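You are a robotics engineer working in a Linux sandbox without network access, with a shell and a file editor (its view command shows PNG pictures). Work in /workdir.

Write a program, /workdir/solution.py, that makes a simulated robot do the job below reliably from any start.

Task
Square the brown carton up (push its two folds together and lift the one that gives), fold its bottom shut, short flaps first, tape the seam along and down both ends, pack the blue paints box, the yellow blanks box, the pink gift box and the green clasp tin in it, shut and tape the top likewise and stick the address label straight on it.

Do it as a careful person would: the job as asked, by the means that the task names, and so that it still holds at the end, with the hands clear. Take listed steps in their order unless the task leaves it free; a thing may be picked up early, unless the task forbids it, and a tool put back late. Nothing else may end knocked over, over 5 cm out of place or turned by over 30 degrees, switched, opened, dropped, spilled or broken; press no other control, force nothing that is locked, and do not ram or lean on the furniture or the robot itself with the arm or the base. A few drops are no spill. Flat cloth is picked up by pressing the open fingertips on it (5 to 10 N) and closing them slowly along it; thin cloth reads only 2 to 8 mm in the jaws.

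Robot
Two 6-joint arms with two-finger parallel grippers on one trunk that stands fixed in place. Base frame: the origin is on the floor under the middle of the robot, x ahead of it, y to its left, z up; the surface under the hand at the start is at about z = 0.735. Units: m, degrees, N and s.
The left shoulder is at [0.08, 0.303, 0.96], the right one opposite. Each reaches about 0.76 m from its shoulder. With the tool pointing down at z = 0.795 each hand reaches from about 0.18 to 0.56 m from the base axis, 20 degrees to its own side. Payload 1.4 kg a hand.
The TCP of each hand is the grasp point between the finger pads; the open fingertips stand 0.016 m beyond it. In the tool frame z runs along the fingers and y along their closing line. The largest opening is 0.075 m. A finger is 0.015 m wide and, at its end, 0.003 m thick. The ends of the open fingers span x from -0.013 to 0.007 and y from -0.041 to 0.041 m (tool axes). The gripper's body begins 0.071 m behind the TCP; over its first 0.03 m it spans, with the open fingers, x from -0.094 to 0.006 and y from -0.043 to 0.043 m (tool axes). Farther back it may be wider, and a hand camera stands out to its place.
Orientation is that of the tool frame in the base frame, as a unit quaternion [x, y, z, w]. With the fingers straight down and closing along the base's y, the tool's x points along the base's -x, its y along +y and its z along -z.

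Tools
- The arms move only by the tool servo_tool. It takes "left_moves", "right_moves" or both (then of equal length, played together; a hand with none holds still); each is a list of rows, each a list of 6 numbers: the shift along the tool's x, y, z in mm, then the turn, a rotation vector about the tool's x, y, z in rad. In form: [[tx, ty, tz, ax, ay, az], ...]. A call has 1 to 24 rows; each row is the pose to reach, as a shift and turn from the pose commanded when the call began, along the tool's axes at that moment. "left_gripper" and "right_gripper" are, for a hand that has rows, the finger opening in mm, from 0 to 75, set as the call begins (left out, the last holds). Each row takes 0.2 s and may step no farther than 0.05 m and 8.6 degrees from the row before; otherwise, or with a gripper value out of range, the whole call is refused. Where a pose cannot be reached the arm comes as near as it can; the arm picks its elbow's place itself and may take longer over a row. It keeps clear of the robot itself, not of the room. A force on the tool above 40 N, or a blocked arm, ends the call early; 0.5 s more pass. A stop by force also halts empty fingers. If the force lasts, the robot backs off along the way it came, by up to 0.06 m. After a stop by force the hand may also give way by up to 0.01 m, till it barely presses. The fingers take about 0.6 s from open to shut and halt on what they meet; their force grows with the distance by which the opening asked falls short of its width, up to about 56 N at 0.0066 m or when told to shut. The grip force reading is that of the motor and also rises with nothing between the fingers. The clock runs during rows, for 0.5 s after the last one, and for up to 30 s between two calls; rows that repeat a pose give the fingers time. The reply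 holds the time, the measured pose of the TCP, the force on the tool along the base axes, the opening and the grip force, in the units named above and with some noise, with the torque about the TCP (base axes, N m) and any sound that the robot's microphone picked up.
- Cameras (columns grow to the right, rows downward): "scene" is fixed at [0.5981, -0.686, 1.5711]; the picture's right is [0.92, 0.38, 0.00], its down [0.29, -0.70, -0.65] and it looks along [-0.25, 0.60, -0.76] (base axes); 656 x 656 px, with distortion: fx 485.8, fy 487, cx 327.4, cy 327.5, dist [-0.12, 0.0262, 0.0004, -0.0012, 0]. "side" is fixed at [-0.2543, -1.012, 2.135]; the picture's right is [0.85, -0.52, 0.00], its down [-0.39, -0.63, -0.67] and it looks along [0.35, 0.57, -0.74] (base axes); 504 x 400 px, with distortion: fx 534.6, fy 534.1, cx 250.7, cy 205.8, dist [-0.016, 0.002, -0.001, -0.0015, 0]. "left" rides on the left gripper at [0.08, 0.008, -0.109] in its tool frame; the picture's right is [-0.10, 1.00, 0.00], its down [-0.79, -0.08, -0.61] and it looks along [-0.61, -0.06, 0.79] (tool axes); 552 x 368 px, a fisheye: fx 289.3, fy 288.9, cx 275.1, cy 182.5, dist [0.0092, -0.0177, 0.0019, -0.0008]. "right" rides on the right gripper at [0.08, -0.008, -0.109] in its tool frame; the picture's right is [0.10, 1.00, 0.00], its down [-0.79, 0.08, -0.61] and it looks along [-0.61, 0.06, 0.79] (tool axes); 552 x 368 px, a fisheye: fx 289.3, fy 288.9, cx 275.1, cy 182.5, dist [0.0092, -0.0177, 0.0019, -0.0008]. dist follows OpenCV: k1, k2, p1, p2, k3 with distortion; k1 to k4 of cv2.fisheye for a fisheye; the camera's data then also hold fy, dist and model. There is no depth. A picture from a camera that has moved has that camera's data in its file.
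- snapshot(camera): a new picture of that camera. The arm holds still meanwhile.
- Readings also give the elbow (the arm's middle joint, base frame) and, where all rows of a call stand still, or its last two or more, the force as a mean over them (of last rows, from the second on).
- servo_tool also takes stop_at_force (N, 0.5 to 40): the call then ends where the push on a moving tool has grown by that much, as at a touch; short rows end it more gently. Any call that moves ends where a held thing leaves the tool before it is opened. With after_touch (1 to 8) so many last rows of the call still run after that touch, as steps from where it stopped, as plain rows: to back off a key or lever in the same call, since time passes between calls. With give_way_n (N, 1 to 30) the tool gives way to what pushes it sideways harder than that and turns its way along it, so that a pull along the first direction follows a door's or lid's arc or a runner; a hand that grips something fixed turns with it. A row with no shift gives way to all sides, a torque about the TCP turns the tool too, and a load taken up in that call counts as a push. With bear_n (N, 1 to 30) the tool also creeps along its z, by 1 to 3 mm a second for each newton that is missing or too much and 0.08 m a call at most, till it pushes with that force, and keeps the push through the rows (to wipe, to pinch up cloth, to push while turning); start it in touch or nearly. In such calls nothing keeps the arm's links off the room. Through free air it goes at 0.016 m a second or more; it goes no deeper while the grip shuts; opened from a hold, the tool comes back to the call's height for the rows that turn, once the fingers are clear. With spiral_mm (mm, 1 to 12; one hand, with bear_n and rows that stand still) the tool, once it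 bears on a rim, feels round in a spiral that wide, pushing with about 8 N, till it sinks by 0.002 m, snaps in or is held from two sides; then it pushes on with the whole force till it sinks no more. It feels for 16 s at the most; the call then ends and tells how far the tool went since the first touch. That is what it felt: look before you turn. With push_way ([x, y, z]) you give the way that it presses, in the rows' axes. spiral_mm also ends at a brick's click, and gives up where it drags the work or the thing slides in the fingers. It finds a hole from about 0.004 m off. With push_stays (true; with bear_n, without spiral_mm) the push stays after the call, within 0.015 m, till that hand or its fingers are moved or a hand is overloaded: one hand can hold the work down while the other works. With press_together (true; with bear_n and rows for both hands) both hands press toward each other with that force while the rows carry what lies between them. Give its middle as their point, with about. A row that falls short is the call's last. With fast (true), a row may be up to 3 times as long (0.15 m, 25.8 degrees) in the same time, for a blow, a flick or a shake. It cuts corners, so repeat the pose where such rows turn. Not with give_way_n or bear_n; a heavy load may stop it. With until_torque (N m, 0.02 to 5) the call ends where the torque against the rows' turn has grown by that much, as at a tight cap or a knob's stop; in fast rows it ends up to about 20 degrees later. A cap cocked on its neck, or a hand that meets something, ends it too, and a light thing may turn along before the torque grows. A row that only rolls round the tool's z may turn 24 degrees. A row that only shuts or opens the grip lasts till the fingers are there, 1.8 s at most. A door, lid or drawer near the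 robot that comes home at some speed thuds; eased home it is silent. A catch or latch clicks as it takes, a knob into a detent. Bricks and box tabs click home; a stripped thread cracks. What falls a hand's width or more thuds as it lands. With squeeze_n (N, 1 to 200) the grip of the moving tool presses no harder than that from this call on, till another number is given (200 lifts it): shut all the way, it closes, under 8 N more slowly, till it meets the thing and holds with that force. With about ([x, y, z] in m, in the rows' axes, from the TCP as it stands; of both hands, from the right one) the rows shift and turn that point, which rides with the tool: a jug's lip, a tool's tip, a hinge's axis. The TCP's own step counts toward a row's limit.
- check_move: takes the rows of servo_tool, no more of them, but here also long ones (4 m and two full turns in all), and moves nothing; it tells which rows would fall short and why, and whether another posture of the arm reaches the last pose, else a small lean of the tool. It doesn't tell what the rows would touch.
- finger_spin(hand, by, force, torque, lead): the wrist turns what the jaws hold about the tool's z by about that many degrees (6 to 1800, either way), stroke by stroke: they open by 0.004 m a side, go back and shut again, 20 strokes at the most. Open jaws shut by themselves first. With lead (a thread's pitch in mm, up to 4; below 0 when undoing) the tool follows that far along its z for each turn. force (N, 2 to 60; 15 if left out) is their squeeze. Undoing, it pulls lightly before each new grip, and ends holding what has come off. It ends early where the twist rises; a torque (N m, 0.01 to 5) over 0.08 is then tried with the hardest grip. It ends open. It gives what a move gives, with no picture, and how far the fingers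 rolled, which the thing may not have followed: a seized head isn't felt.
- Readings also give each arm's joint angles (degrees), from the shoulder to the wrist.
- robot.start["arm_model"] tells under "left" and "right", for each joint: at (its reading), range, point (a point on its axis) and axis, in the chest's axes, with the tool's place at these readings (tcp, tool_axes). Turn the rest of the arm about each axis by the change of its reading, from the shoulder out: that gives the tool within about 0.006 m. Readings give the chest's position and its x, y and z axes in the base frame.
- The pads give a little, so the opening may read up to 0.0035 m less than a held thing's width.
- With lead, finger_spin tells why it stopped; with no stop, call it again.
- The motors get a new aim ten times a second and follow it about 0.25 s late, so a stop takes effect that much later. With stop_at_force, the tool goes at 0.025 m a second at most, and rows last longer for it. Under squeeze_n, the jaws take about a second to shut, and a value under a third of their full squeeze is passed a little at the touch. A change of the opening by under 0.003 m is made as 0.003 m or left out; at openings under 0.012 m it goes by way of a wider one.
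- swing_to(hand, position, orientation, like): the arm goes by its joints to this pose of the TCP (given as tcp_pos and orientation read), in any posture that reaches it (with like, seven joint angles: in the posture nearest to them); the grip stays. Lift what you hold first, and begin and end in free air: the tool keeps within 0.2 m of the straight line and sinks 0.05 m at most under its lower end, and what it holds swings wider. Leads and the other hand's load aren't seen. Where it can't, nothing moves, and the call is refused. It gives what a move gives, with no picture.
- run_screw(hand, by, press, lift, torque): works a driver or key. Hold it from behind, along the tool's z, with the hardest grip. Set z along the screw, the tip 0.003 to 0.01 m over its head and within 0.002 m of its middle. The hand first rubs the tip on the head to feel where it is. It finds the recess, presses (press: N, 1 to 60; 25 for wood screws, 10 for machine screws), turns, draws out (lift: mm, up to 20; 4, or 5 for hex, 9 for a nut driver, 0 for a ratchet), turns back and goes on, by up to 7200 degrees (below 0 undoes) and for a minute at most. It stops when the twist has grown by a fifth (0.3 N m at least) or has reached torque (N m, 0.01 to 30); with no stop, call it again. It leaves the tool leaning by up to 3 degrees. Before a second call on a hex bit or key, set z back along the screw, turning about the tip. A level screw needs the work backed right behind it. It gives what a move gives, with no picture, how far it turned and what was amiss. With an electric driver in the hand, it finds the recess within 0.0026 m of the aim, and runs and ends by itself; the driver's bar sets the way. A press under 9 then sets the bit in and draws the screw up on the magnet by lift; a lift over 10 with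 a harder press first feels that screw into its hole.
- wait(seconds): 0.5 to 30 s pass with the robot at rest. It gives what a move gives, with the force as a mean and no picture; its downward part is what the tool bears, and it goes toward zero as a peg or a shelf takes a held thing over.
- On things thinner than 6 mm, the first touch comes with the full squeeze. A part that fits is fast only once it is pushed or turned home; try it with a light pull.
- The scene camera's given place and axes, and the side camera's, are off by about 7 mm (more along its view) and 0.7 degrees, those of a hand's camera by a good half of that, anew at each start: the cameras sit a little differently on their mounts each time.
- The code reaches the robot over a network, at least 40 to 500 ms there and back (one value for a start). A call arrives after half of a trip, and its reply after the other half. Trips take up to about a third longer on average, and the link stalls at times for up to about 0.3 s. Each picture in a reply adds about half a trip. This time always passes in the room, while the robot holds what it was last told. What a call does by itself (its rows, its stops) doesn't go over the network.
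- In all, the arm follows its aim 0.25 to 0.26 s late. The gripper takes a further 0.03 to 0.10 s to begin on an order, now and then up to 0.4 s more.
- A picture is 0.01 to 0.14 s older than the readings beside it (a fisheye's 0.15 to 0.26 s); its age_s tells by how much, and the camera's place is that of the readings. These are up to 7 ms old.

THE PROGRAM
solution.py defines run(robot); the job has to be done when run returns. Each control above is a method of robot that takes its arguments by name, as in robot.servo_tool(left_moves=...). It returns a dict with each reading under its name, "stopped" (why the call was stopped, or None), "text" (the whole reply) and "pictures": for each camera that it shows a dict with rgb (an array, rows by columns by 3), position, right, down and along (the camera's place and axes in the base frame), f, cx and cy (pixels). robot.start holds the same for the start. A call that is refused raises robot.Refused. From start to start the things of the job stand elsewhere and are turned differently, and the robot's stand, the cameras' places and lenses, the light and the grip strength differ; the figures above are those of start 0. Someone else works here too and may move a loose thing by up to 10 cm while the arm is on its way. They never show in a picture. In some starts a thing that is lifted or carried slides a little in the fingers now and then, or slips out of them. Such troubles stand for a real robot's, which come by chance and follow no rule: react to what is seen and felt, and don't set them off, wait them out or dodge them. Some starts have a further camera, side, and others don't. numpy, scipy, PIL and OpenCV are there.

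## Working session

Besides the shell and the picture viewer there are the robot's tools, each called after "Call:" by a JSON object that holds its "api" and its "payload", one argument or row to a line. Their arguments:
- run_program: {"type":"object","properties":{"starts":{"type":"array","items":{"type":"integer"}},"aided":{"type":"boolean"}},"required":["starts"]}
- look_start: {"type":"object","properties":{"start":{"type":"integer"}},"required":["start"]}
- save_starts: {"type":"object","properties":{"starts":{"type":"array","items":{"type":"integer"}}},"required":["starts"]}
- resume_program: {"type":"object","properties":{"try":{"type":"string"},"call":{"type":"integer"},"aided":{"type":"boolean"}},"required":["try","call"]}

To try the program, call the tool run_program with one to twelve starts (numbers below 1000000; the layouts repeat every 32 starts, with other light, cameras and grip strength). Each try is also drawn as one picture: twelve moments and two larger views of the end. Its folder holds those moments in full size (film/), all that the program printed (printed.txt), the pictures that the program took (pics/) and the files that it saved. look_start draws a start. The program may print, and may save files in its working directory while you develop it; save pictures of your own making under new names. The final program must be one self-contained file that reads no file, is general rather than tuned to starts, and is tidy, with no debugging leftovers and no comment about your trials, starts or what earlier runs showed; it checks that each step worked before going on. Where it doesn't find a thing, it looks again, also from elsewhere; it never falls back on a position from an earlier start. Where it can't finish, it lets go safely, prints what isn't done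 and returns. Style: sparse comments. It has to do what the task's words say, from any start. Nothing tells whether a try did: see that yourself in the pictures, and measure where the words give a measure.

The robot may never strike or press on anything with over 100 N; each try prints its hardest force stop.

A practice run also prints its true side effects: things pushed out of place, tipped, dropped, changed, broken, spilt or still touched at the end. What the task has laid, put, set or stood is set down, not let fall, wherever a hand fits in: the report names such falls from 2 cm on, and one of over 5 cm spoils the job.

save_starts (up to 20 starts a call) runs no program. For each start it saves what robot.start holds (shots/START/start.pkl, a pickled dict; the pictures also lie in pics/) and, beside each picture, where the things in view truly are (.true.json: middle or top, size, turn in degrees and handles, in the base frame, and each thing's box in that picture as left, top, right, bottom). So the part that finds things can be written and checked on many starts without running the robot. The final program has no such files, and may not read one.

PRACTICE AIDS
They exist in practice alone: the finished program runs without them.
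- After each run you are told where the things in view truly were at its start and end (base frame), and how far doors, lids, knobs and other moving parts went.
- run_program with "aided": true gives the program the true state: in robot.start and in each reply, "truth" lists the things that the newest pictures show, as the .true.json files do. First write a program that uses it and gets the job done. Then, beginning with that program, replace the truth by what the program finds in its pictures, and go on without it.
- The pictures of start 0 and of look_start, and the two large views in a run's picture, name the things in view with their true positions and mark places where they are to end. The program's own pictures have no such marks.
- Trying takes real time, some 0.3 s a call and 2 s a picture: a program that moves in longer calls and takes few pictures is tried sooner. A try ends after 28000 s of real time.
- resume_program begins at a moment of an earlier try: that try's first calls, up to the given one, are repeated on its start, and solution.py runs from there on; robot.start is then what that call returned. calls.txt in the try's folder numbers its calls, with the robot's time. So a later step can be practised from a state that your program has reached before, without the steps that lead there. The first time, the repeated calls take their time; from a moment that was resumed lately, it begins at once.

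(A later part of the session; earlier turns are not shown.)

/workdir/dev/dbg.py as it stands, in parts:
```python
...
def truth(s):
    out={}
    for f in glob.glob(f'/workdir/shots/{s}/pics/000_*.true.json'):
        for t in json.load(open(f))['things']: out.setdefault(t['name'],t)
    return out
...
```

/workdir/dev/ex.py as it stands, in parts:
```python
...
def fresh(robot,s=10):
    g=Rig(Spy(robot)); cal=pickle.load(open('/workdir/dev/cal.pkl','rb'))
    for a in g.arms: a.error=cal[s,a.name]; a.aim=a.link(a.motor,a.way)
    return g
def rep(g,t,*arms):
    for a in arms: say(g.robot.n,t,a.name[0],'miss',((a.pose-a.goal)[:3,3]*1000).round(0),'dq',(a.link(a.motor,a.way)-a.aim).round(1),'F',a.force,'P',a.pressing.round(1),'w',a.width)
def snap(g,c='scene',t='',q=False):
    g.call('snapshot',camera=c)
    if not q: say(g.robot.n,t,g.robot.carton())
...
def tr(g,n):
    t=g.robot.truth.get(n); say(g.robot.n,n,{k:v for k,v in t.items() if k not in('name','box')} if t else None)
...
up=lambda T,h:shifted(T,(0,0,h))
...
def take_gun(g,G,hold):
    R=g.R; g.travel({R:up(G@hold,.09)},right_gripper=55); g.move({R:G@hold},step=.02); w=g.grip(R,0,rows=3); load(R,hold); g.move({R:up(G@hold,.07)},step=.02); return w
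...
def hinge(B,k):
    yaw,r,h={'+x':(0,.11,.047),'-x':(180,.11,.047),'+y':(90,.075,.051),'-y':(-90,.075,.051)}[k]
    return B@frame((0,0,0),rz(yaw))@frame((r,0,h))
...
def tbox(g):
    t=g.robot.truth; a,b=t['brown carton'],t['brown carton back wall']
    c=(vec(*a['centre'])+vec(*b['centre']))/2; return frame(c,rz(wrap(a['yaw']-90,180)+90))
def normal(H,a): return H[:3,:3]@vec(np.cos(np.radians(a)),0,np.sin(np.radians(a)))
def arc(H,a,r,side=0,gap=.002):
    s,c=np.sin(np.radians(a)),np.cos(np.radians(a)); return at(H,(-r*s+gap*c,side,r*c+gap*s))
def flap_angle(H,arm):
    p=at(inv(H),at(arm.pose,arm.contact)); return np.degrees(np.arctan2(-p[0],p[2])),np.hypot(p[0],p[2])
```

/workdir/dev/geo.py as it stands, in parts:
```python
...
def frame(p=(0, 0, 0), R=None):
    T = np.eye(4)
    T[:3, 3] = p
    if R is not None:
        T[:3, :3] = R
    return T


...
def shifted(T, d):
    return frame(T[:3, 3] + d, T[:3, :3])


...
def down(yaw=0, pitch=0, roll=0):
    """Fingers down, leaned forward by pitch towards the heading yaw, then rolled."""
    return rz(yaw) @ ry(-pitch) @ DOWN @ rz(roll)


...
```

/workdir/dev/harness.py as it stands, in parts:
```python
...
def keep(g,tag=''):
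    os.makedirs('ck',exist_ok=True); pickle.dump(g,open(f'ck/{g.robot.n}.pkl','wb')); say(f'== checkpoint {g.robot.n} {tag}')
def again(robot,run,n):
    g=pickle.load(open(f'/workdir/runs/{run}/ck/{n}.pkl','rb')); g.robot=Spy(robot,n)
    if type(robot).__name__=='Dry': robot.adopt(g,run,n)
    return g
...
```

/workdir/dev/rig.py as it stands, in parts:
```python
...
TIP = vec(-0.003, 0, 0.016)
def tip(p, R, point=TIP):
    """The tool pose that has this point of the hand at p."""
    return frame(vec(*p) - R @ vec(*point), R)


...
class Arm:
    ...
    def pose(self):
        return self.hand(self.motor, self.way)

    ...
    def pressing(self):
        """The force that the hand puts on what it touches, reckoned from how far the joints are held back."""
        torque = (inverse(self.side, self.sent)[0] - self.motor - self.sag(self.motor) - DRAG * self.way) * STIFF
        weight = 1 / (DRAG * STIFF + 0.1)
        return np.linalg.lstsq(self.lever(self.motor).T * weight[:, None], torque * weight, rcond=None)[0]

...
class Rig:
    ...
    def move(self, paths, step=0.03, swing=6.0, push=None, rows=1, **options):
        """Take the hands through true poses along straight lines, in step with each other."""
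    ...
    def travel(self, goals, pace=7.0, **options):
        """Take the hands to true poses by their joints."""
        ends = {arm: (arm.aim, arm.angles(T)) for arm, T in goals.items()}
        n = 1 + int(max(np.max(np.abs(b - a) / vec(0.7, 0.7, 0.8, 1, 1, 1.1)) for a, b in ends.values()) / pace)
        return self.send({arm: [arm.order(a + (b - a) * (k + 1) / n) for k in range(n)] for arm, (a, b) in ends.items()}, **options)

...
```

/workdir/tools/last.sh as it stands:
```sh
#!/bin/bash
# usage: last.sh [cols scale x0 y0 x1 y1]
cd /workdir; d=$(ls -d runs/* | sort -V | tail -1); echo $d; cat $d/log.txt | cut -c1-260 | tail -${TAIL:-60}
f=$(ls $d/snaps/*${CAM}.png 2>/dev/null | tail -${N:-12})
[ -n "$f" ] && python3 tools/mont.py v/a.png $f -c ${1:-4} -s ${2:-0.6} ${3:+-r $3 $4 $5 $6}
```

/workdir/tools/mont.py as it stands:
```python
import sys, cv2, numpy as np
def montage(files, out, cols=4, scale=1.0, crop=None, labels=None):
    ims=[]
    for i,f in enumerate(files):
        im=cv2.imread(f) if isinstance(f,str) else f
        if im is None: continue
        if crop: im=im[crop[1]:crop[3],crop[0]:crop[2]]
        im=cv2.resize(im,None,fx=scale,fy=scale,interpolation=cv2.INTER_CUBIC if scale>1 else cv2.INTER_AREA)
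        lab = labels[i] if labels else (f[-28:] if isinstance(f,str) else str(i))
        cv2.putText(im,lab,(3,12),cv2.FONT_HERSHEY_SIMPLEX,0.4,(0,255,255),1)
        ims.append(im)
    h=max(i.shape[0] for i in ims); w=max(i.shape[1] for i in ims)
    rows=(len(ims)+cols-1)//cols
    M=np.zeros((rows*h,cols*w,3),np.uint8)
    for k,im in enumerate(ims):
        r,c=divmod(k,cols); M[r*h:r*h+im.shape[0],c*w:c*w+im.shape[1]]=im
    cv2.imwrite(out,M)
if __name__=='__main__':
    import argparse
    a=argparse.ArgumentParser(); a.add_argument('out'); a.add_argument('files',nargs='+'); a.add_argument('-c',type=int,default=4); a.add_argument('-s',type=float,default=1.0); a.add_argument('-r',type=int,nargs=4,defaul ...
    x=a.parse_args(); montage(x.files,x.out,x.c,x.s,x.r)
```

```bash
cd /workdir; sed -i "s|if 'now' in t: o.append|if 'now' in t: abs(t['now'])>2.5 and o.append|; s|else: o.append('in%s y%g'%(t\['top'\],t\['yaw'\]))|else: pass|" dev/harness.py; N=12 CAM=scene tools/last.sh 4 0.8 190 110 540 440 | sed -E 's/ dq \[[^]]*\] F \[[^]]*\]//; s/ in\[[^]]*\] y[-0-9]*//; s/ (ltf|rtf|rw|bwk)=[-0-9.]*//g'
```

```text
runs/031_start10
81  C[0.517, 0.021, 0.862] y113 t90 bbfk=-2.1 btfk=1.1 fbf=1.9 ftf=0.1 lbf=94.6 lw=87.4 rbf=95.2
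== checkpoint 81 
82 4 l miss [ 6.  3. -4.] P [-5.2 -1.7 -1.4] w 0.0025
82 4 r miss [-3.  0. -8.] P [2.4 0.5 1.1] w 0.0698
83  C[0.52, 0.023, 0.862] y114 t88 bbfk=9.1 btfk=1.1 fbf=4 ftf=0.3 lbf=94.6 lw=87.4 rbf=95.2
-0.008540616559372332
84 6 l miss [ 5.  2. -4.] P [-7.  -2.2 -1.3] w 0.0025
84 6 r miss [-3.  0. -9.] P [3.6 1.1 1.8] w 0.0698
85  C[0.52, 0.023, 0.861] y114 t88 bbfk=8.9 btfk=1.1 fbf=4 ftf=0.3 lbf=94.6 lw=87.4 rbf=95.2
-0.007851817129245887
86 8 l miss [ 4.  1. -5.] P [-8.7 -3.1 -1.4] w 0.0025
86 8 r miss [-2.  2. -6.] P [5.4 1.9 1.7] w 0.0698
87  C[0.52, 0.023, 0.861] y114 t88 bbfk=10.4 btfk=1.1 fbf=4 ftf=0.3 lbf=94.6 lw=87.4 rbf=95.2
-0.0056486334649803755
88 10 l miss [ 3.  1. -5.] P [-10.3  -3.7  -1.3] w 0.0027
88 10 r miss [ 2.  3. -0.] P [4.7 1.7 2.4] w 0.0698
89  C[0.52, 0.023, 0.861] y114 t89 bbfk=15.2 btfk=1.1 fbf=3.9 ftf=0.3 lbf=94.6 lw=87.4 rbf=95.2
0.0006522518503108929
90 40 l miss [ 7.  3. -4.] P [-3.7 -1.3 -0.5] w 0.0027
90 40 r miss [ 2.  6. 10.] P [ 4.2  1.7 -3.8] w 0.0697
91  C[0.523, 0.025, 0.861] y115 t90 bbfk=30.8 btfk=-0.6 fbf=2.7 ftf=3.2 lbf=94.6 lw=87.4 rbf=95.2
92 65 l miss [ 8.  4. -4.] P [-2.8 -1.2 -0.7] w 0.0027
92 65 r miss [ 3.  7. 11.] P [ 2.7  0.9 -4.6] w 0.0697
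93  C[0.523, 0.025, 0.861] y115 t90 bbfk=59.3 btfk=-0.8 fbf=2.7 ftf=3.3 lbf=94.6 lw=87.4 rbf=95.2
94 90 l miss [ 8.  4. -4.] P [-1.7 -0.6 -0.6] w 0.0025
94 90 r miss [ 5.  8. 11.] P [ 1.3  0.2 -5.1] w 0.0697
95  C[0.523, 0.025, 0.861] y115 t90 bbfk=88.4 btfk=-0.8 fbf=2.6 ftf=3.3 lbf=94.6 lw=87.4 rbf=95.2
96 pin l miss [ 5.  2. -3.] P [-0.8 -1.  -0.6] w 0.0605
96 pin r miss [2. 7. 6.] P [  1.8   0.5 -13. ] w 0.0697
97  C[0.522, 0.024, 0.861] y115 t90 bbfk=90.4 btfk=-0.2 fbf=1.3 lbf=94.6 lw=87.5 rbf=95.2
== checkpoint 97 
99 4 l miss [7. 3. 5.] P [-4.4 -2.4 -1.7] w 0.0608
99 4 r miss [3. 5. 7.] P [  4.1   2.3 -12.9] w 0.0697
100  C[0.514, 0.022, 0.861] y115 t90 bbfk=90.5 btfk=5.5 fbf=10.9 lbf=94.5 lw=87.4 rbf=95.2
-0.002482455676349084
101 6 l miss [5. 1. 4.] P [-6.4 -2.6 -1.3] w 0.0608
101 6 r miss [4. 5. 7.] P [  5.3   2.9 -12.8] w 0.0697
102  C[0.514, 0.022, 0.861] y115 t90 bbfk=90.5 btfk=5.5 fbf=12.1 lbf=94.5 lw=87.4 rbf=95.2
0.0002015978423729184
103 8 l miss [3. 0. 3.] P [-8.2 -2.9 -1. ] w 0.061
103 8 r miss [5. 4. 7.] P [  6.3   3.5 -12.6] w 0.0697
104  C[0.514, 0.022, 0.861] y115 t90 bbfk=90.5 btfk=5.5 fbf=14.2 lbf=94.5 lw=87.4 rbf=95.2
0.002989338315931314
105 10 l miss [-4. -2.  3.] P [-9.  -2.8 -0.7] w 0.061
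105 10 r miss [5. 4. 7.] P [  7.6   4.1 -12.5] w 0.0697
106  C[0.514, 0.022, 0.861] y115 t90 bbfk=90.5 btfk=5.4 fbf=22.4 lbf=94.5 lw=87.4 rbf=95.2
0.010316447813110842
107 40 l miss [12.  5. 15.] P [-1.1 -4.3 -5.3] w 0.0607
107 40 r miss [4. 5. 8.] P [ 2.5  1.6 -9.4] w 0.0697
108  C[0.514, 0.022, 0.861] y115 t90 bbfk=90.5 btfk=5.3 fbf=21 lbf=94.5 lw=87.4 rbf=95.2
109 65 l miss [27.  8. 24.] P [-1.6 -4.7 -6.9] w 0.0608
109 65 r miss [4. 5. 7.] P [ 2.   1.3 -9.4] w 0.0697
110  C[0.514, 0.022, 0.861] y115 t90 bbfk=90.5 btfk=5.3 fbf=19.8 lbf=94.5 lw=87.4 rbf=95.2
111 90 l miss [38.  8. 24.] P [-5.8 -1.1 -3.7] w 0.0608
111 90 r miss [4. 5. 7.] P [ 1.5  1.1 -9.4] w 0.0697
112  C[0.514, 0.022, 0.861] y115 t90 bbfk=90.5 btfk=5.5 fbf=14.7 lbf=94.5 lw=87.4 rbf=95.2
114 hold l miss [  4.  14. -23.] P [-5.8  2.9 -1.4] w 0.0605
115  C[0.489, 0.009, 0.862] y122 t90 bbfk=53.3 btfk=4.2 fbf=7.1 ftf=-2.2 lbf=94.5 lw=88.1 rbf=129.5
== checkpoint 115 
real time 43
```

View /workdir/v/a.png

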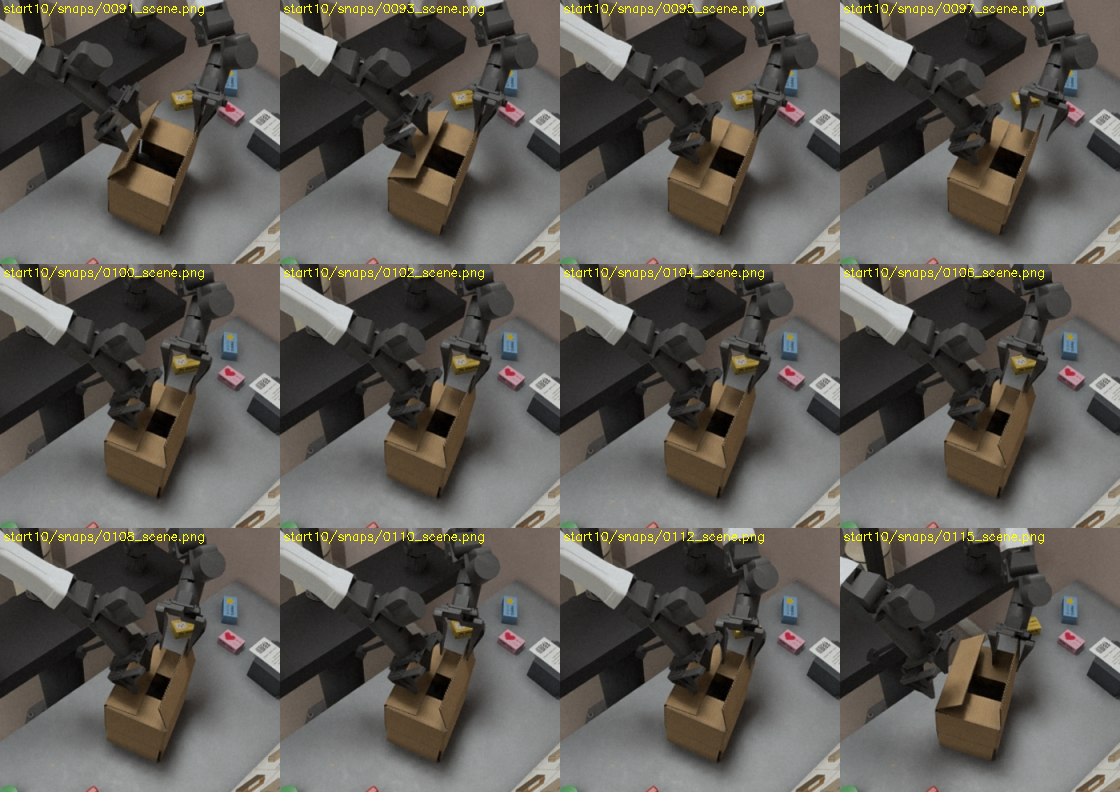

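```bash
cd /workdir; d=runs/031_start10/snaps; python3 tools/mont.py v/a.png $d/0097_scene.png $d/0106_scene.png $d/0110_scene.png -c 3 -s 2.6 -r 310 190 470 370
```

```text
(no output)
```

View /workdir/v/a.png

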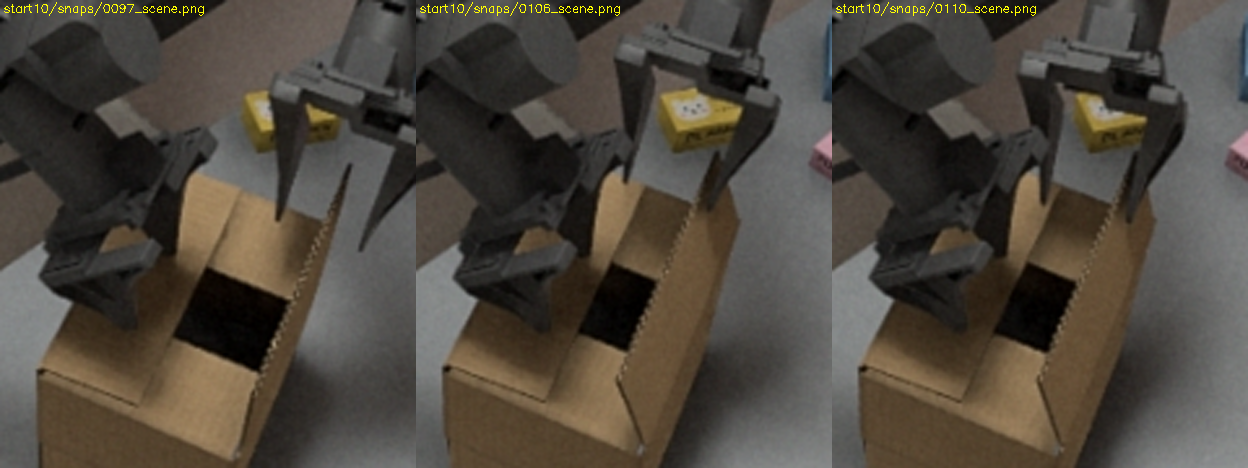

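```bash
cd /workdir; cat > tools/log.sh <<'E'
#!/bin/bash
tools/last.sh "$@" | sed -E 's/ dq \[[^]]*\] F \[[^]]*\]//; s/ (rw|bwk)=[-0-9.]*//g; s/np.float64//g'
E
chmod +x tools/log.sh; cat > solution.py <<'E'
import sys; sys.path.insert(0,'/workdir/dev')
from ex import *
@guarded
def run(robot):
    g=again(robot,'031_start10',97); L,R=g.arms; O=vec(0,0,0); Z=vec(0,0,1)
    B=tbox(g); H={R:hinge(B,'+y'),L:hinge(B,'-y')}; Y=B[:3,1]
    def far(a,w=.06,gap=.002): return tip(arc(H[L],a,np.interp(a,(30,90),(.06,.047)),.062,gap),B[:3,:3]@down(180,55),(-.003,w/2,.016))
    L.contact=vec(-.003,.03,.016); g.move({L:far(0)},step=.01); F=8; a=0
    for _ in range(14):
        a=min(a+18,90); f=-normal(H[L],a)*F
        g.move({R:R.goal,L:far(a)},step=.008,rows=2,push={L:f,R:-Y*(f@Y)*.8-Z*12}); got=flap_angle(H[L],L); rep(g,(a,F,np.round(got,3)),L); snap(g)
        if got[0]>82: break
        if got[0]<a-10: F=min(F+1.5,13); a=got[0]
    L.contact=TIP; g.move({R:R.goal,L:L.goal},rows=2,push={L:-Z*16,R:O})
    g.move({R:shifted(R.goal,(-.02,-.10,.06))}); rep(g,'hold',L); snap(g); keep(g)
    if g.robot.truth['brown carton front bottom flap']['now']<80: return
    tr(g,'red tape gun'); G=frame((0.55,-0.40,0.764),rz(-82))
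    say(take_gun(g,G,frame((-0.052,-0.021,-0.006),down(180)))); snap(g); keep(g)
E
python3 tools/dry.py
```

```text
dry seconds 6.0
```

Call:
{"api": "resume_program", "payload": {
  "try": "031_start10",
  "call": 97,
  "aided": true
}}

```text
start 10: the program ran to its end; ended at 138 s after 10 calls; force stops 0; side effects: order right bottom is still touched; order front bottom is still touched; picture: runs/032_start10/film.png
truly, at the start (base frame, m): brown carton middle [0.423, 0.124, 0.737], turned -90.0 degrees; blue paints box middle [0.332, 0.482, 0.754], turned -51.0 degrees; brown carton inside top [0.378, 0.124, 0.813], turned -90.0 degrees; yellow blanks box middle [0.291, 0.311, 0.752], turned 64.0 degrees; pink gift box middle [0.424, 0.381, 0.749], turned 3.0 degrees; green clasp tin middle [0.391, -0.422, 0.752], turned -113.0 degrees; address label middle [0.558, 0.384, 0.81], turned -90.0 degrees; brown carton back bottom flap middle [0.334, -0.026, 0.746], turned to 0.0 degrees (shut 90.0, open 0.0); brown carton back wall middle [0.423, -0.026, 0.746], turned to 178.0 degrees (shut 90.0, open 0.0); brown carton right wall middle [0.423, -0.061, 0.739], turned to 2.0 degrees (shut 90.0, open 0.0); brown carton front bottom flap middle [0.334, 0.124, 0.737], turned to 0.0 degrees (shut 90.0, open 0.0); brown carton left bottom flap middle [0.338, 0.159, 0.743], turned to 0.0 degrees (shut 90.0, open 0.0); brown carton back top flap middle [0.512, -0.026, 0.746], turned to 0.0 degrees (shut 90.0, open 0.0); brown carton left wall middle [0.423, 0.159, 0.743], turned to 2.0 degrees (shut 90.0, open 0.0); red tape gun middle [0.446, -0.252, 0.764], turned 2.0 degrees; brown carton front top flap middle [0.512, 0.124, 0.737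], turned to 0.0 degrees (shut 90.0, open 0.0)
truly, at the end (base frame, m): brown carton middle [0.443, 0.002, 0.861], turned 121.0 degrees; blue paints box middle [0.332, 0.482, 0.754], turned -51.0 degrees; brown carton inside top [0.378, -0.037, 0.906], turned 121.0 degrees; yellow blanks box middle [0.291, 0.311, 0.752], turned 64.0 degrees; pink gift box middle [0.424, 0.381, 0.749], turned 3.0 degrees; green clasp tin middle [0.391, -0.422, 0.752], turned -113.0 degrees; address label middle [0.558, 0.384, 0.81], turned -90.0 degrees; brown carton right bottom flap middle [0.337, 0.031, 0.884], turned to 129.3 degrees (shut 90.0, open 0.0); brown carton right wall middle [0.321, 0.056, 0.861], turned to 92.0 degrees (shut 90.0, open 0.0); brown carton left bottom flap middle [0.416, -0.104, 0.905], turned to 94.6 degrees (shut 90.0, open 0.0); brown carton back bottom flap middle [0.34, -0.066, 0.936], turned to 51.4 degrees (shut 90.0, open 0.0); brown carton front bottom flap middle [0.444, 0.003, 0.95], turned to -0.2 degrees (shut 90.0, open 0.0); brown carton left wall middle [0.437, -0.135, 0.862], turned to 92.0 degrees (shut 90.0, open 0.0); brown carton right top flap middle [0.321, 0.056, 0.776], turned to -0.0 degrees (shut 90.0, open 0.0); brown carton back wall middle [0.315, -0.082, 0.862], turned to 88.0 degrees (shut 90.0, open 0.0); brown carton front top flap middle [0.444, 0.003, 0.773], turned to -1.2 degrees (shut 90.0, open 0.0)
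truly, parts that move: brown carton back bottom flap turns from 90 (shut) to 0 (open) degrees: 0 at the start, -6 to 90.5 on the way, 51.4 at the end; brown carton back wall turns from 90 (shut) to 0 (open) degrees: 178 at the start, 88 to 178 on the way, 88 at the end; brown carton right wall turns from 90 (shut) to 0 (open) degrees: 2 at the start, 2 to 92 on the way, 92 at the end; brown carton front bottom flap turns from 90 (shut) to 0 (open) degrees: 0 at the start, -1.4 to 4 on the way, -0.2 at the end; brown carton left bottom flap turns from 90 (shut) to 0 (open) degrees: 0 at the start, 0 to 105.2 on the way, 94.6 at the end; brown carton back top flap turns from 90 (shut) to 0 (open) degrees: 0 at the start, -0.8 to 1.2 on the way, -0.2 at the end; brown carton left wall turns from 90 (shut) to 0 (open) degrees: 2 at the start, 2 to 92 on the way, 92 at the end; brown carton front top flap turns from 90 (shut) to 0 (open) degrees: 0 at the start, -2.6 to 3.3 on the way, -1.2 at the end
```

```bash
cd /workdir; N=3 CAM=scene tools/log.sh 3 0.9 140 110 560 560
```

```text
runs/032_start10
99 (18, 8, array([49.764,  0.062])) l miss [-28.  -9. -13.] P [-4.3  0.1  0.3] w 0.0607
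100  C[0.479, 0.016, 0.861] y122 t90 bbfk=90.5 lbf=95.2 lw=87.4 rbf=95.1
101 (36, 8, array([79.352,  0.076])) l miss [-42.  -3. -28.] P [-1.8 -0.6 -1. ] w 0.0605
102  C[0.459, 0.012, 0.861] y129 t90 bbfk=90.4 lbf=102.5 lw=87.4 rbf=95.1
103 (54, 8, array([96.793,  0.084])) l miss [-45.   6. -36.] P [-0.1 -1.7 -2.6] w 0.0605
104  C[0.454, 0.01, 0.861] y129 t90 bbfk=90.5 ftf=-2.6 lbf=105.2 lw=87.4 rbf=95.1
106 hold l miss [-37.  23. -48.] P [-0.   0.9 -7.5] w 0.0605
107  C[0.443, 0.002, 0.861] y121 t90 bbfk=51.4 lbf=94.6 lw=92 rbf=129.3
== checkpoint 107 
real time 11
```

View /workdir/v/a.png

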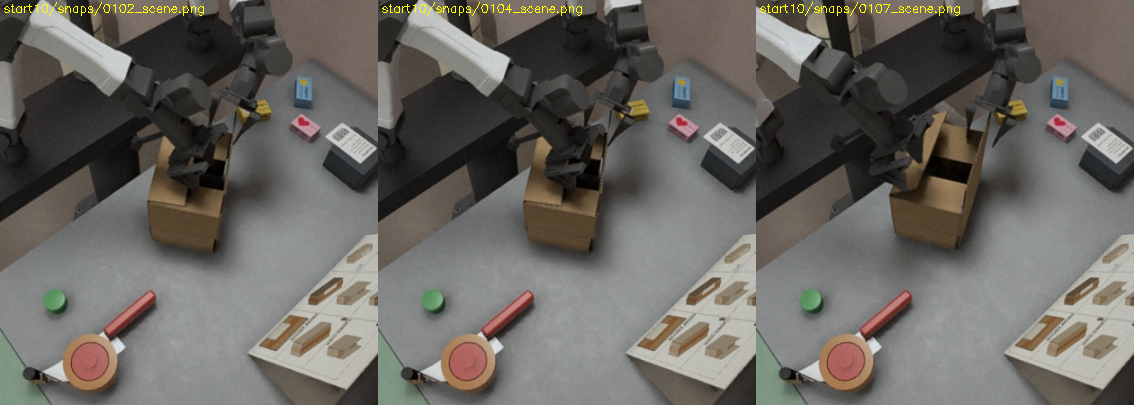

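```bash
cd /workdir; cat >> dev/ex.py <<'E'
def fold_pair(g,H,pose,F,target,step=15,look=False):
    F={k:F for k in H}; a=10
    for _ in range(24):
        g.move({k:pose(k,a) for k in H},step=.008,rows=2,push={k:-normal(H[k],a-4)*F[k] for k in H})
        got={k:flap_angle(H[k],k) for k in H}; say(g.robot.n,round(a),[(round(F[k],1),round(got[k][0]),round(got[k][1]*1000),k.pressing.round(0)) for k in H])
        if look: snap(g)
        for k in H: F[k]=float(np.clip(F[k]+np.clip((a-got[k][0])*.14,-1.5,1.5),2,12))
        mean=np.mean([v[0] for v in got.values()])
        if a>=target and mean>target-8: return True
        a=min(target,max(a,min(a,mean+3)+step))
    return False
E
cat > solution.py <<'E'
import sys; sys.path.insert(0,'/workdir/dev')
from ex import *
@guarded
def run(robot):
    g=again(robot,'029_start10',77); L,R=g.arms; O=vec(0,0,0); Z=vec(0,0,1)
    B=tbox(g); H={L:hinge(B,'-y'),R:hinge(B,'+y')}
    def long(k,a,gap=.003):
        r=np.interp(a,(45,90),(.06,.048))
        return tip(arc(H[k],a,r,0,gap),B[:3,:3]@rx(22)@down(180,50) if k is L else H[R][:3,:3]@down(180,np.interp(a,(0,90),(70,45))))
    g.travel({k:up(long(k,0,.025),.05) for k in H},right_gripper=70); g.move({k:long(k,0,.025) for k in H}); g.move({k:long(k,0) for k in H},step=.008)
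    ok=fold_pair(g,H,long,4.5,90,look=True)
    g.move({k:long(k,45,.02) for k in H},push={L:O,R:O},step=.015); snap(g); keep(g)
    if g.robot.truth['brown carton front bottom flap']['now']<35: return
    B=tbox(g); hold=lambda h:B@tip((.06,0,.053+h),down(180,40))
    g.move({R:shifted(R.goal,(-.05,-.10,.04)),L:up(L.goal,.03)}); g.move({L:hold(.07)},left_gripper=72); g.move({L:hold(.03)},step=.01)
    g.move({L:hold(0)},push={L:vec(0,0,-16)},step=.006); rep(g,'hold',L); snap(g)
    g.move({L:hold(0)},rows=2,left_gripper=40); rep(g,'hold',L); snap(g); keep(g)
    if g.robot.truth['brown carton front bottom flap']['now']<80: return
    G=frame((0.55,-0.40,0.764),rz(-82))
    say(take_gun(g,G,frame((-0.052,-0.021,-0.006),down(180)))); snap(g); keep(g)
E
python3 tools/dry.py
```

```text
dry seconds 14.8
```

Call:
{"api": "resume_program", "payload": {
  "try": "029_start10",
  "call": 77,
  "aided": true
}}

```text
start 10: the program ran to its end; ended at 130 s after 21 calls; force stops 0; side effects: none; picture: runs/033_start10/film.png
truly, at the start (base frame, m): brown carton middle [0.423, 0.124, 0.737], turned -90.0 degrees; blue paints box middle [0.332, 0.482, 0.754], turned -51.0 degrees; brown carton inside top [0.378, 0.124, 0.813], turned -90.0 degrees; yellow blanks box middle [0.291, 0.311, 0.752], turned 64.0 degrees; pink gift box middle [0.424, 0.381, 0.749], turned 3.0 degrees; green clasp tin middle [0.391, -0.422, 0.752], turned -113.0 degrees; address label middle [0.558, 0.384, 0.81], turned -90.0 degrees; brown carton back bottom flap middle [0.334, -0.026, 0.746], turned to 0.0 degrees (shut 90.0, open 0.0); brown carton back wall middle [0.423, -0.026, 0.746], turned to 178.0 degrees (shut 90.0, open 0.0); brown carton right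 wall middle [0.423, -0.061, 0.739], turned to 2.0 degrees (shut 90.0, open 0.0); brown carton front bottom flap middle [0.334, 0.124, 0.737], turned to 0.0 degrees (shut 90.0, open 0.0); brown carton left bottom flap middle [0.338, 0.159, 0.743], turned to 0.0 degrees (shut 90.0, open 0.0); brown carton back top flap middle [0.512, -0.026, 0.746], turned to 0.0 degrees (shut 90.0, open 0.0); brown carton left wall middle [0.423, 0.159, 0.743], turned to 2.0 degrees (shut 90.0, open 0.0); red tape gun middle [0.446, -0.252, 0.764], turned 2.0 degrees; brown carton front top flap middle [0.512, 0.124, 0.737], turned to 0.0 degrees (shut 90.0, open 0.0)
truly, at the end (base frame, m): brown carton middle [0.562, 0.037, 0.861], turned 112.0 degrees; blue paints box middle [0.332, 0.482, 0.754], turned -51.0 degrees; brown carton inside top [0.491, 0.008, 0.906], turned 112.0 degrees; yellow blanks box middle [0.291, 0.311, 0.752], turned 64.0 degrees; pink gift box middle [0.424, 0.381, 0.749], turned 3.0 degrees; green clasp tin middle [0.391, -0.422, 0.752], turned -113.0 degrees; address label middle [0.558, 0.384, 0.81], turned -90.0 degrees; brown carton back bottom flap middle [0.421, -0.014, 0.95], turned to 5.4 degrees (shut 90.0, open 0.0); brown carton front bottom flap middle [0.549, 0.031, 0.947], turned to 22.8 degrees (shut 90.0, open 0.0); brown carton right bottom flap middle [0.461, 0.078, 0.905], turned to 95.1 degrees (shut 90.0, open 0.0); brown carton left bottom flap middle [0.52, -0.057, 0.905], turned to 94.5 degrees (shut 90.0, open 0.0); brown carton back wall middle [0.418, -0.015, 0.861], turned to 92.6 degrees (shut 90.0, open 0.0); brown carton right wall middle [0.448, 0.114, 0.861], turned to 87.4 degrees (shut 90.0, open 0.0); brown carton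 left wall middle [0.532, -0.093, 0.861], turned to 87.4 degrees (shut 90.0, open 0.0); brown carton back top flap middle [0.417, -0.016, 0.773], turned to -1.1 degrees (shut 90.0, open 0.0); brown carton front top flap middle [0.561, 0.036, 0.773], turned to 1.7 degrees (shut 90.0, open 0.0)
truly, parts that move: brown carton back bottom flap turns from 90 (shut) to 0 (open) degrees: 0 at the start, -6 to 18.7 on the way, 5.4 at the end; brown carton back wall turns from 90 (shut) to 0 (open) degrees: 178 at the start, 91.5 to 178 on the way, 92.6 at the end; brown carton right wall turns from 90 (shut) to 0 (open) degrees: 2 at the start, 2 to 88.5 on the way, 87.4 at the end; brown carton front bottom flap turns from 90 (shut) to 0 (open) degrees: 0 at the start, -1.4 to 54.5 on the way, 22.8 at the end; brown carton left bottom flap turns from 90 (shut) to 0 (open) degrees: 0 at the start, 0 to 94.6 on the way, 94.5 at the end; brown carton back top flap turns from 90 (shut) to 0 (open) degrees: 0 at the start, -1.1 to 1.2 on the way, -1.1 at the end; brown carton left wall turns from 90 (shut) to 0 (open) degrees: 2 at the start, 2 to 88.5 on the way, 87.4 at the end; brown carton front top flap turns from 90 (shut) to 0 (open) degrees: 0 at the start, 0 to 4.4 on the way, 1.7 at the end
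```

```bash
cd /workdir; N=4 CAM=scene tools/log.sh 4 0.75 140 110 560 560 | sed 's/array//g; s/ lbf=9[0-9.]* / /; s/ rbf=9[0-9.]*//'
```

```text
runs/033_start10
81 10 [(4.5, 1, 55, ([-5., -2.,  0.])), (4.5, 8, 57, ([3., 0., 1.]))]
82  C[0.516, 0.016, 0.861] y115 t90 bbfk=10.6 fbf=9.2 lw=87.4
83 23 [(5.7, 7, 55, ([-7., -3., -2.])), (4.8, 17, 47, ([ 7.,  2., -1.]))]
84  C[0.517, 0.017, 0.861] y115 t90 bbfk=18.5 fbf=13.8 lw=87.4
85 30 [(7.2, 18, 52, ([-8., -3., -2.])), (5.6, 19, 28, ([ 8.,  3., -1.]))]
86  C[0.519, 0.018, 0.861] y115 t90 bbfk=14 fbf=28.9 ftf=3 lw=87.4
87 36 [(8.7, 42, 62, ([-6., -1., -3.])), (7.1, 38, 13, ([5., 2., 2.]))]
88  C[0.532, 0.023, 0.861] y114 t90 bbfk=5.3 fbf=26.8 lw=87.4
89 51 [(7.9, 87, 83, ([ 0., -0.,  0.])), (6.9, 64, 42, ([-1., -1.,  1.]))]
90  C[0.553, 0.034, 0.861] y114 t90 bbfk=5.5 fbf=26.3 lw=87.4
91 66 [(6.4, 98, 76, ([0., 1., 1.])), (5.4, 92, 35, ([ 0., -1.,  1.]))]
92  C[0.554, 0.034, 0.861] y114 t90 bbfk=5.4 fbf=24.8 lw=87.4
93 81 [(4.9, 103, 66, ([0., 1., 1.])), (3.9, 114, 36, ([-0., -1.,  2.]))]
94  C[0.557, 0.035, 0.861] y113 t89 bbfk=5.4 fbf=24.3 lw=87.4
95 90 [(3.4, 105, 60, ([0., 2., 2.])), (2.4, 112, 37, ([ 1., -0.,  0.]))]
96  C[0.56, 0.035, 0.861] y112 t90 bbfk=5.4 fbf=23.4 lw=87.4
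98  C[0.562, 0.037, 0.861] y112 t90 bbfk=5.4 fbf=22.8 lw=87.4
== checkpoint 98 
real time 24
```

View /workdir/v/a.png

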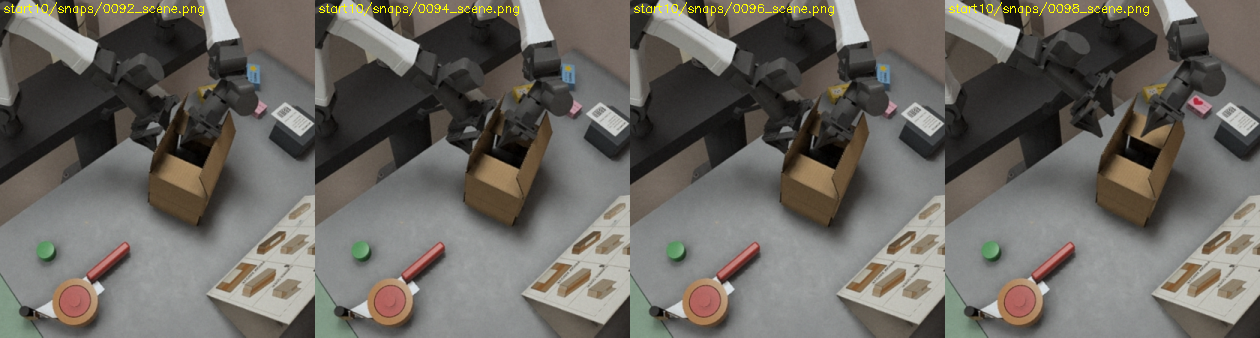

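```bash
cd /workdir; cat > solution.py <<'E'
import sys; sys.path.insert(0,'/workdir/dev')
from ex import *
@guarded
def run(robot):
    g=again(robot,'031_start10',97); L,R=g.arms; O=vec(0,0,0); Z=vec(0,0,1)
    B=tbox(g); H={R:hinge(B,'+y'),L:hinge(B,'-y')}; Y=B[:3,1]
    def far(a,tw,w=0,gap=0,r=.05,lean=55): return tip(arc(H[L],a,r,.062,gap),B[:3,:3]@rx(-tw)@down(180,lean),(-.003,w/2,.016))
    g.move({L:far(0,0)},rows=3,left_gripper=0)
    for a in (20,40,62):
        g.move({L:[far(b,b+3) for b in (a-10,a)]},step=.008,swing=5,push={L:-Z*2}); rep(g,a,L,R); snap(g)
    g.move({L:far(35,35)},swing=5,push={L:O}); L.contact=vec(-.003,.022,.016)
    g.move({L:far(35,0,.045,.002,.052)},swing=5,left_gripper=45); snap(g)
    for a,F in ((55,4),(72,6),(90,7)):
        g.move({L:far(a,0,.045,.002,.052,np.interp(a,(35,90),(55,40)))},step=.008,push={L:-normal(H[L],a)*F}); rep(g,a,L,R); snap(g)
    L.contact=TIP; g.move({R:R.goal,L:L.goal},rows=2,push={L:-Z*15,R:O})
    g.move({R:shifted(R.goal,(-.02,-.10,.06))}); rep(g,'hold',L); snap(g); keep(g)
    if g.robot.truth['brown carton front bottom flap']['now']<80: return
    G=frame((0.55,-0.40,0.764),rz(-82))
    say(take_gun(g,G,frame((-0.052,-0.021,-0.006),down(180)))); snap(g); keep(g)
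E
python3 tools/dry.py
```

```text
dry seconds 16.0
```

Call:
{"api": "resume_program", "payload": {
  "try": "031_start10",
  "call": 97,
  "aided": true
}}

```text
start 10: the program ran to its end; ended at 149 s after 19 calls; force stops 0; side effects: order front bottom is still touched; order back bottom is still touched; picture: runs/034_start10/film.png
truly, at the start (base frame, m): brown carton middle [0.423, 0.124, 0.737], turned -90.0 degrees; blue paints box middle [0.332, 0.482, 0.754], turned -51.0 degrees; brown carton inside top [0.378, 0.124, 0.813], turned -90.0 degrees; yellow blanks box middle [0.291, 0.311, 0.752], turned 64.0 degrees; pink gift box middle [0.424, 0.381, 0.749], turned 3.0 degrees; green clasp tin middle [0.391, -0.422, 0.752], turned -113.0 degrees; address label middle [0.558, 0.384, 0.81], turned -90.0 degrees; brown carton back bottom flap middle [0.334, -0.026, 0.746], turned to 0.0 degrees (shut 90.0, open 0.0); brown carton back wall middle [0.423, -0.026, 0.746], turned to 178.0 degrees (shut 90.0, open 0.0); brown carton right wall middle [0.423, -0.061, 0.739], turned to 2.0 degrees (shut 90.0, open 0.0); brown carton front bottom flap middle [0.334, 0.124, 0.737], turned to 0.0 degrees (shut 90.0, open 0.0); brown carton left bottom flap middle [0.338, 0.159, 0.743], turned to 0.0 degrees (shut 90.0, open 0.0); brown carton back top flap middle [0.512, -0.026, 0.746], turned to 0.0 degrees (shut 90.0, open 0.0); brown carton left wall middle [0.423, 0.159, 0.743], turned to 2.0 degrees (shut 90.0, open 0.0); red tape gun middle [0.446, -0.252, 0.764], turned 2.0 degrees; brown carton front top flap middle [0.512, 0.124, 0.737], turned to 0.0 degrees (shut 90.0, open 0.0)
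truly, at the end (base frame, m): brown carton middle [0.512, 0.03, 0.861], turned 116.0 degrees; blue paints box middle [0.332, 0.482, 0.754], turned -51.0 degrees; brown carton inside top [0.443, -0.004, 0.906], turned 116.0 degrees; yellow blanks box middle [0.291, 0.311, 0.752], turned 64.0 degrees; pink gift box middle [0.424, 0.381, 0.749], turned 3.0 degrees; green clasp tin middle [0.391, -0.422, 0.752], turned -113.0 degrees; address label middle [0.558, 0.384, 0.81], turned -90.0 degrees; brown carton right bottom flap middle [0.41, 0.062, 0.905], turned to 95.2 degrees (shut 90.0, open 0.0); brown carton front bottom flap middle [0.479, 0.014, 0.924], turned to 72.2 degrees (shut 90.0, open 0.0); brown carton right wall middle [0.393, 0.097, 0.861], turned to 89.5 degrees (shut 90.0, open 0.0); brown carton back bottom flap middle [0.404, -0.022, 0.928], turned to 64.6 degrees (shut 90.0, open 0.0); brown carton left bottom flap middle [0.476, -0.07, 0.905], turned to 94.5 degrees (shut 90.0, open 0.0); brown carton back wall middle [0.373, -0.037, 0.861], turned to 90.5 degrees (shut 90.0, open 0.0); brown carton left wall middle [0.492, -0.104, 0.861], turned to 89.5 degrees (shut 90.0, open 0.0); brown carton right top flap middle [0.393, 0.097, 0.776], turned to -0.0 degrees (shut 90.0, open 0.0); brown carton front top flap middle [0.511, 0.03, 0.773], turned to 1.2 degrees (shut 90.0, open 0.0)
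truly, parts that move: brown carton back bottom flap turns from 90 (shut) to 0 (open) degrees: 0 at the start, 0 to 90.7 on the way, 64.6 at the end; brown carton back wall turns from 90 (shut) to 0 (open) degrees: 178 at the start, 90.5 to 178 on the way, 90.5 at the end; brown carton right wall turns from 90 (shut) to 0 (open) degrees: 2 at the start, 2 to 89.5 on the way, 89.5 at the end; brown carton front bottom flap turns from 90 (shut) to 0 (open) degrees: 0 at the start, 0 to 72.2 on the way, 72.2 at the end; brown carton left bottom flap turns from 90 (shut) to 0 (open) degrees: 0 at the start, 0 to 94.6 on the way, 94.5 at the end; brown carton back top flap turns from 90 (shut) to 0 (open) degrees: 0 at the start, -0.2 to 5.1 on the way, 3.4 at the end; brown carton left wall turns from 90 (shut) to 0 (open) degrees: 2 at the start, 2 to 89.5 on the way, 89.5 at the end; brown carton front top flap turns from 90 (shut) to 0 (open) degrees: 0 at the start, 0 to 1.2 on the way, 1.2 at the end
```

```bash
cd /workdir; N=8 CAM=scene tools/log.sh 4 0.75 140 110 560 460 | sed 's/array//g; s/ lbf=9[0-9.]* / /; s/ rbf=9[0-9.]*//'
```

```text
runs/034_start10
99 20 l miss [-3. -2. -5.] P [ 1.1 -0.9 -2.6] w 0.0025
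99 20 r miss [2. 5. 6.] P [  2.    1.2 -13.4] w 0.0697
100  C[0.514, 0.027, 0.862] y116 t90 bbfk=90.6 btfk=3.1 fbf=20.6 lw=88.6
101 40 l miss [-4. -2. -5.] P [ 1.  -0.2 -1.8] w 0.0025
101 40 r miss [2. 5. 5.] P [  1.9   1.1 -13.1] w 0.0697
102  C[0.512, 0.028, 0.861] y116 t90 bbfk=90.6 btfk=3.7 fbf=41 lw=89.1
103 62 l miss [-2. -0. -4.] P [ 0.2 -0.  -1.7] w 0.0025
103 62 r miss [2. 4. 5.] P [  1.6   1.2 -13. ] w 0.0697
104  C[0.514, 0.03, 0.861] y116 t90 bbfk=90.7 fbf=64.2 lw=89.3
107  C[0.51, 0.029, 0.861] y116 t90 bbfk=90.7 btfk=4.1 fbf=31.2 lw=89.3
108 55 l miss [ 3. -1.  3.] P [-1.7 -1.4 -4.2] w 0.0448
108 55 r miss [2. 4. 5.] P [  1.8   1.3 -13.2] w 0.0697
109  C[0.509, 0.029, 0.861] y116 t90 bbfk=90.7 btfk=5 fbf=50.6 lw=89.3
110 72 l miss [ 3. -1.  5.] P [-0.8 -1.5 -7.3] w 0.0448
110 72 r miss [2. 4. 5.] P [  1.8   1.3 -13.2] w 0.0697
111  C[0.509, 0.029, 0.861] y116 t90 bbfk=90.7 btfk=5 fbf=68.1 lw=89.3
112 90 l miss [14.  5. 14.] P [  1.3  -4.5 -12.4] w 0.0446
112 90 r miss [2. 4. 6.] P [  1.6   1.5 -13.1] w 0.0686
113  C[0.509, 0.029, 0.861] y116 t90 bbfk=90.7 btfk=5.1 fbf=67.4 lw=89.3
115 hold l miss [15.  7.  9.] P [  0.3  -1.3 -16.4] w 0.0454
116  C[0.512, 0.03, 0.861] y116 t90 bbfk=64.6 btfk=3.4 fbf=72.2 lw=89.5
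== checkpoint 116 
real time 32
```

View /workdir/v/a.png

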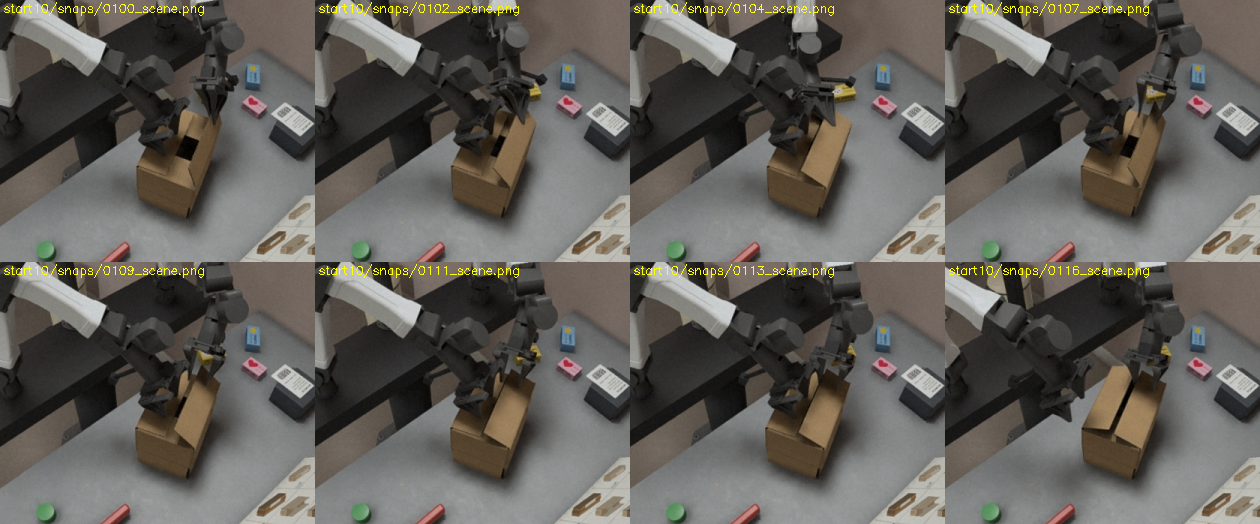

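```bash
cd /workdir; cat > solution.py <<'E'
import sys; sys.path.insert(0,'/workdir/dev')
from ex import *
@guarded
def run(robot):
    g=again(robot,'034_start10',116); L,R=g.arms; O=vec(0,0,0); Z=vec(0,0,1)
    B=tbox(g); hold=lambda h:B@tip((.07,0,.053+h),down(180,40))
    g.move({L:hold(.045)},push={L:O},step=.01); snap(g); rep(g,'up',L)
    for h,F in ((.02,6),(0,15),(0,20)):
        g.move({L:hold(h)},push={L:-Z*F},step=.006,rows=3); rep(g,F,L); snap(g)
    keep(g)
    if g.robot.truth['brown carton front bottom flap']['now']<80: return
    G=frame((0.55,-0.40,0.764),rz(-82)); V=frame((-0.052,-0.021,-0.006),down(180))
    g.move({R:frame((.33,-.25,.95),down(0,20))})
    say(take_gun(g,G,V)); snap(g); keep(g)
E
python3 tools/dry.py; cat runs/011_start10/solution.py | head -30
```

```text
dry seconds 5.800000000000001
import sys; sys.path.insert(0,'/workdir/dev')
from ex import *
@guarded
def run(robot):
    g=again(robot,'010_start10',23); L,R=g.arms
    V=frame((-0.052,-0.021,-0.006),down(180))
    R.weight=4.6; R.heavy=at(inv(V),(0.01,-0.005,0)); R.contact=at(inv(V),ROLLER)
    s=110; sv=rz(s)@vec(1,0,0); P=vec(0.47,-0.10,0.7585)
    TL=tip((0.50,0.14,0.743),rx(-35)@down(0))
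    g.travel({L:shifted(TL,(0,0,.06))},left_gripper=0); g.move({L:TL},step=.015); g.move({L:TL},push={L:vec(0,0,-10)},rows=2)
    def ro(t): say(g.robot.n,t,'roller',at(R.pose,R.contact),'F',R.force,'P',R.pressing.round(1),'M',g.robot.last['right_moment'])
    g.move({R:gun_at(P+(0,0,.04),s,50)@V},step=.015); ro('above'); snap(g,'left',q=1); snap(g); tr(g,'red tape gun')
    g.move({R:gun_at(P,s,50)@V},step=.01); g.move({R:gun_at(P,s,50)@V},push={R:vec(0,0,-6)},rows=3); ro('press'); snap(g,'left',q=1); keep(g)
    for d in (.03,.06,.1):
        g.move({R:gun_at(P+sv*d,s,50)@V},step=.01); ro(d); snap(g,'left',q=1)
    snap(g); tr(g,'red tape gun'); keep(g)
    for b in (65,80,95,110):
        g.move({R:gun_at(P+sv*.1,s,b)@V},swing=4); ro(b); snap(g,'left',q=1)
    snap(g); keep(g)
```

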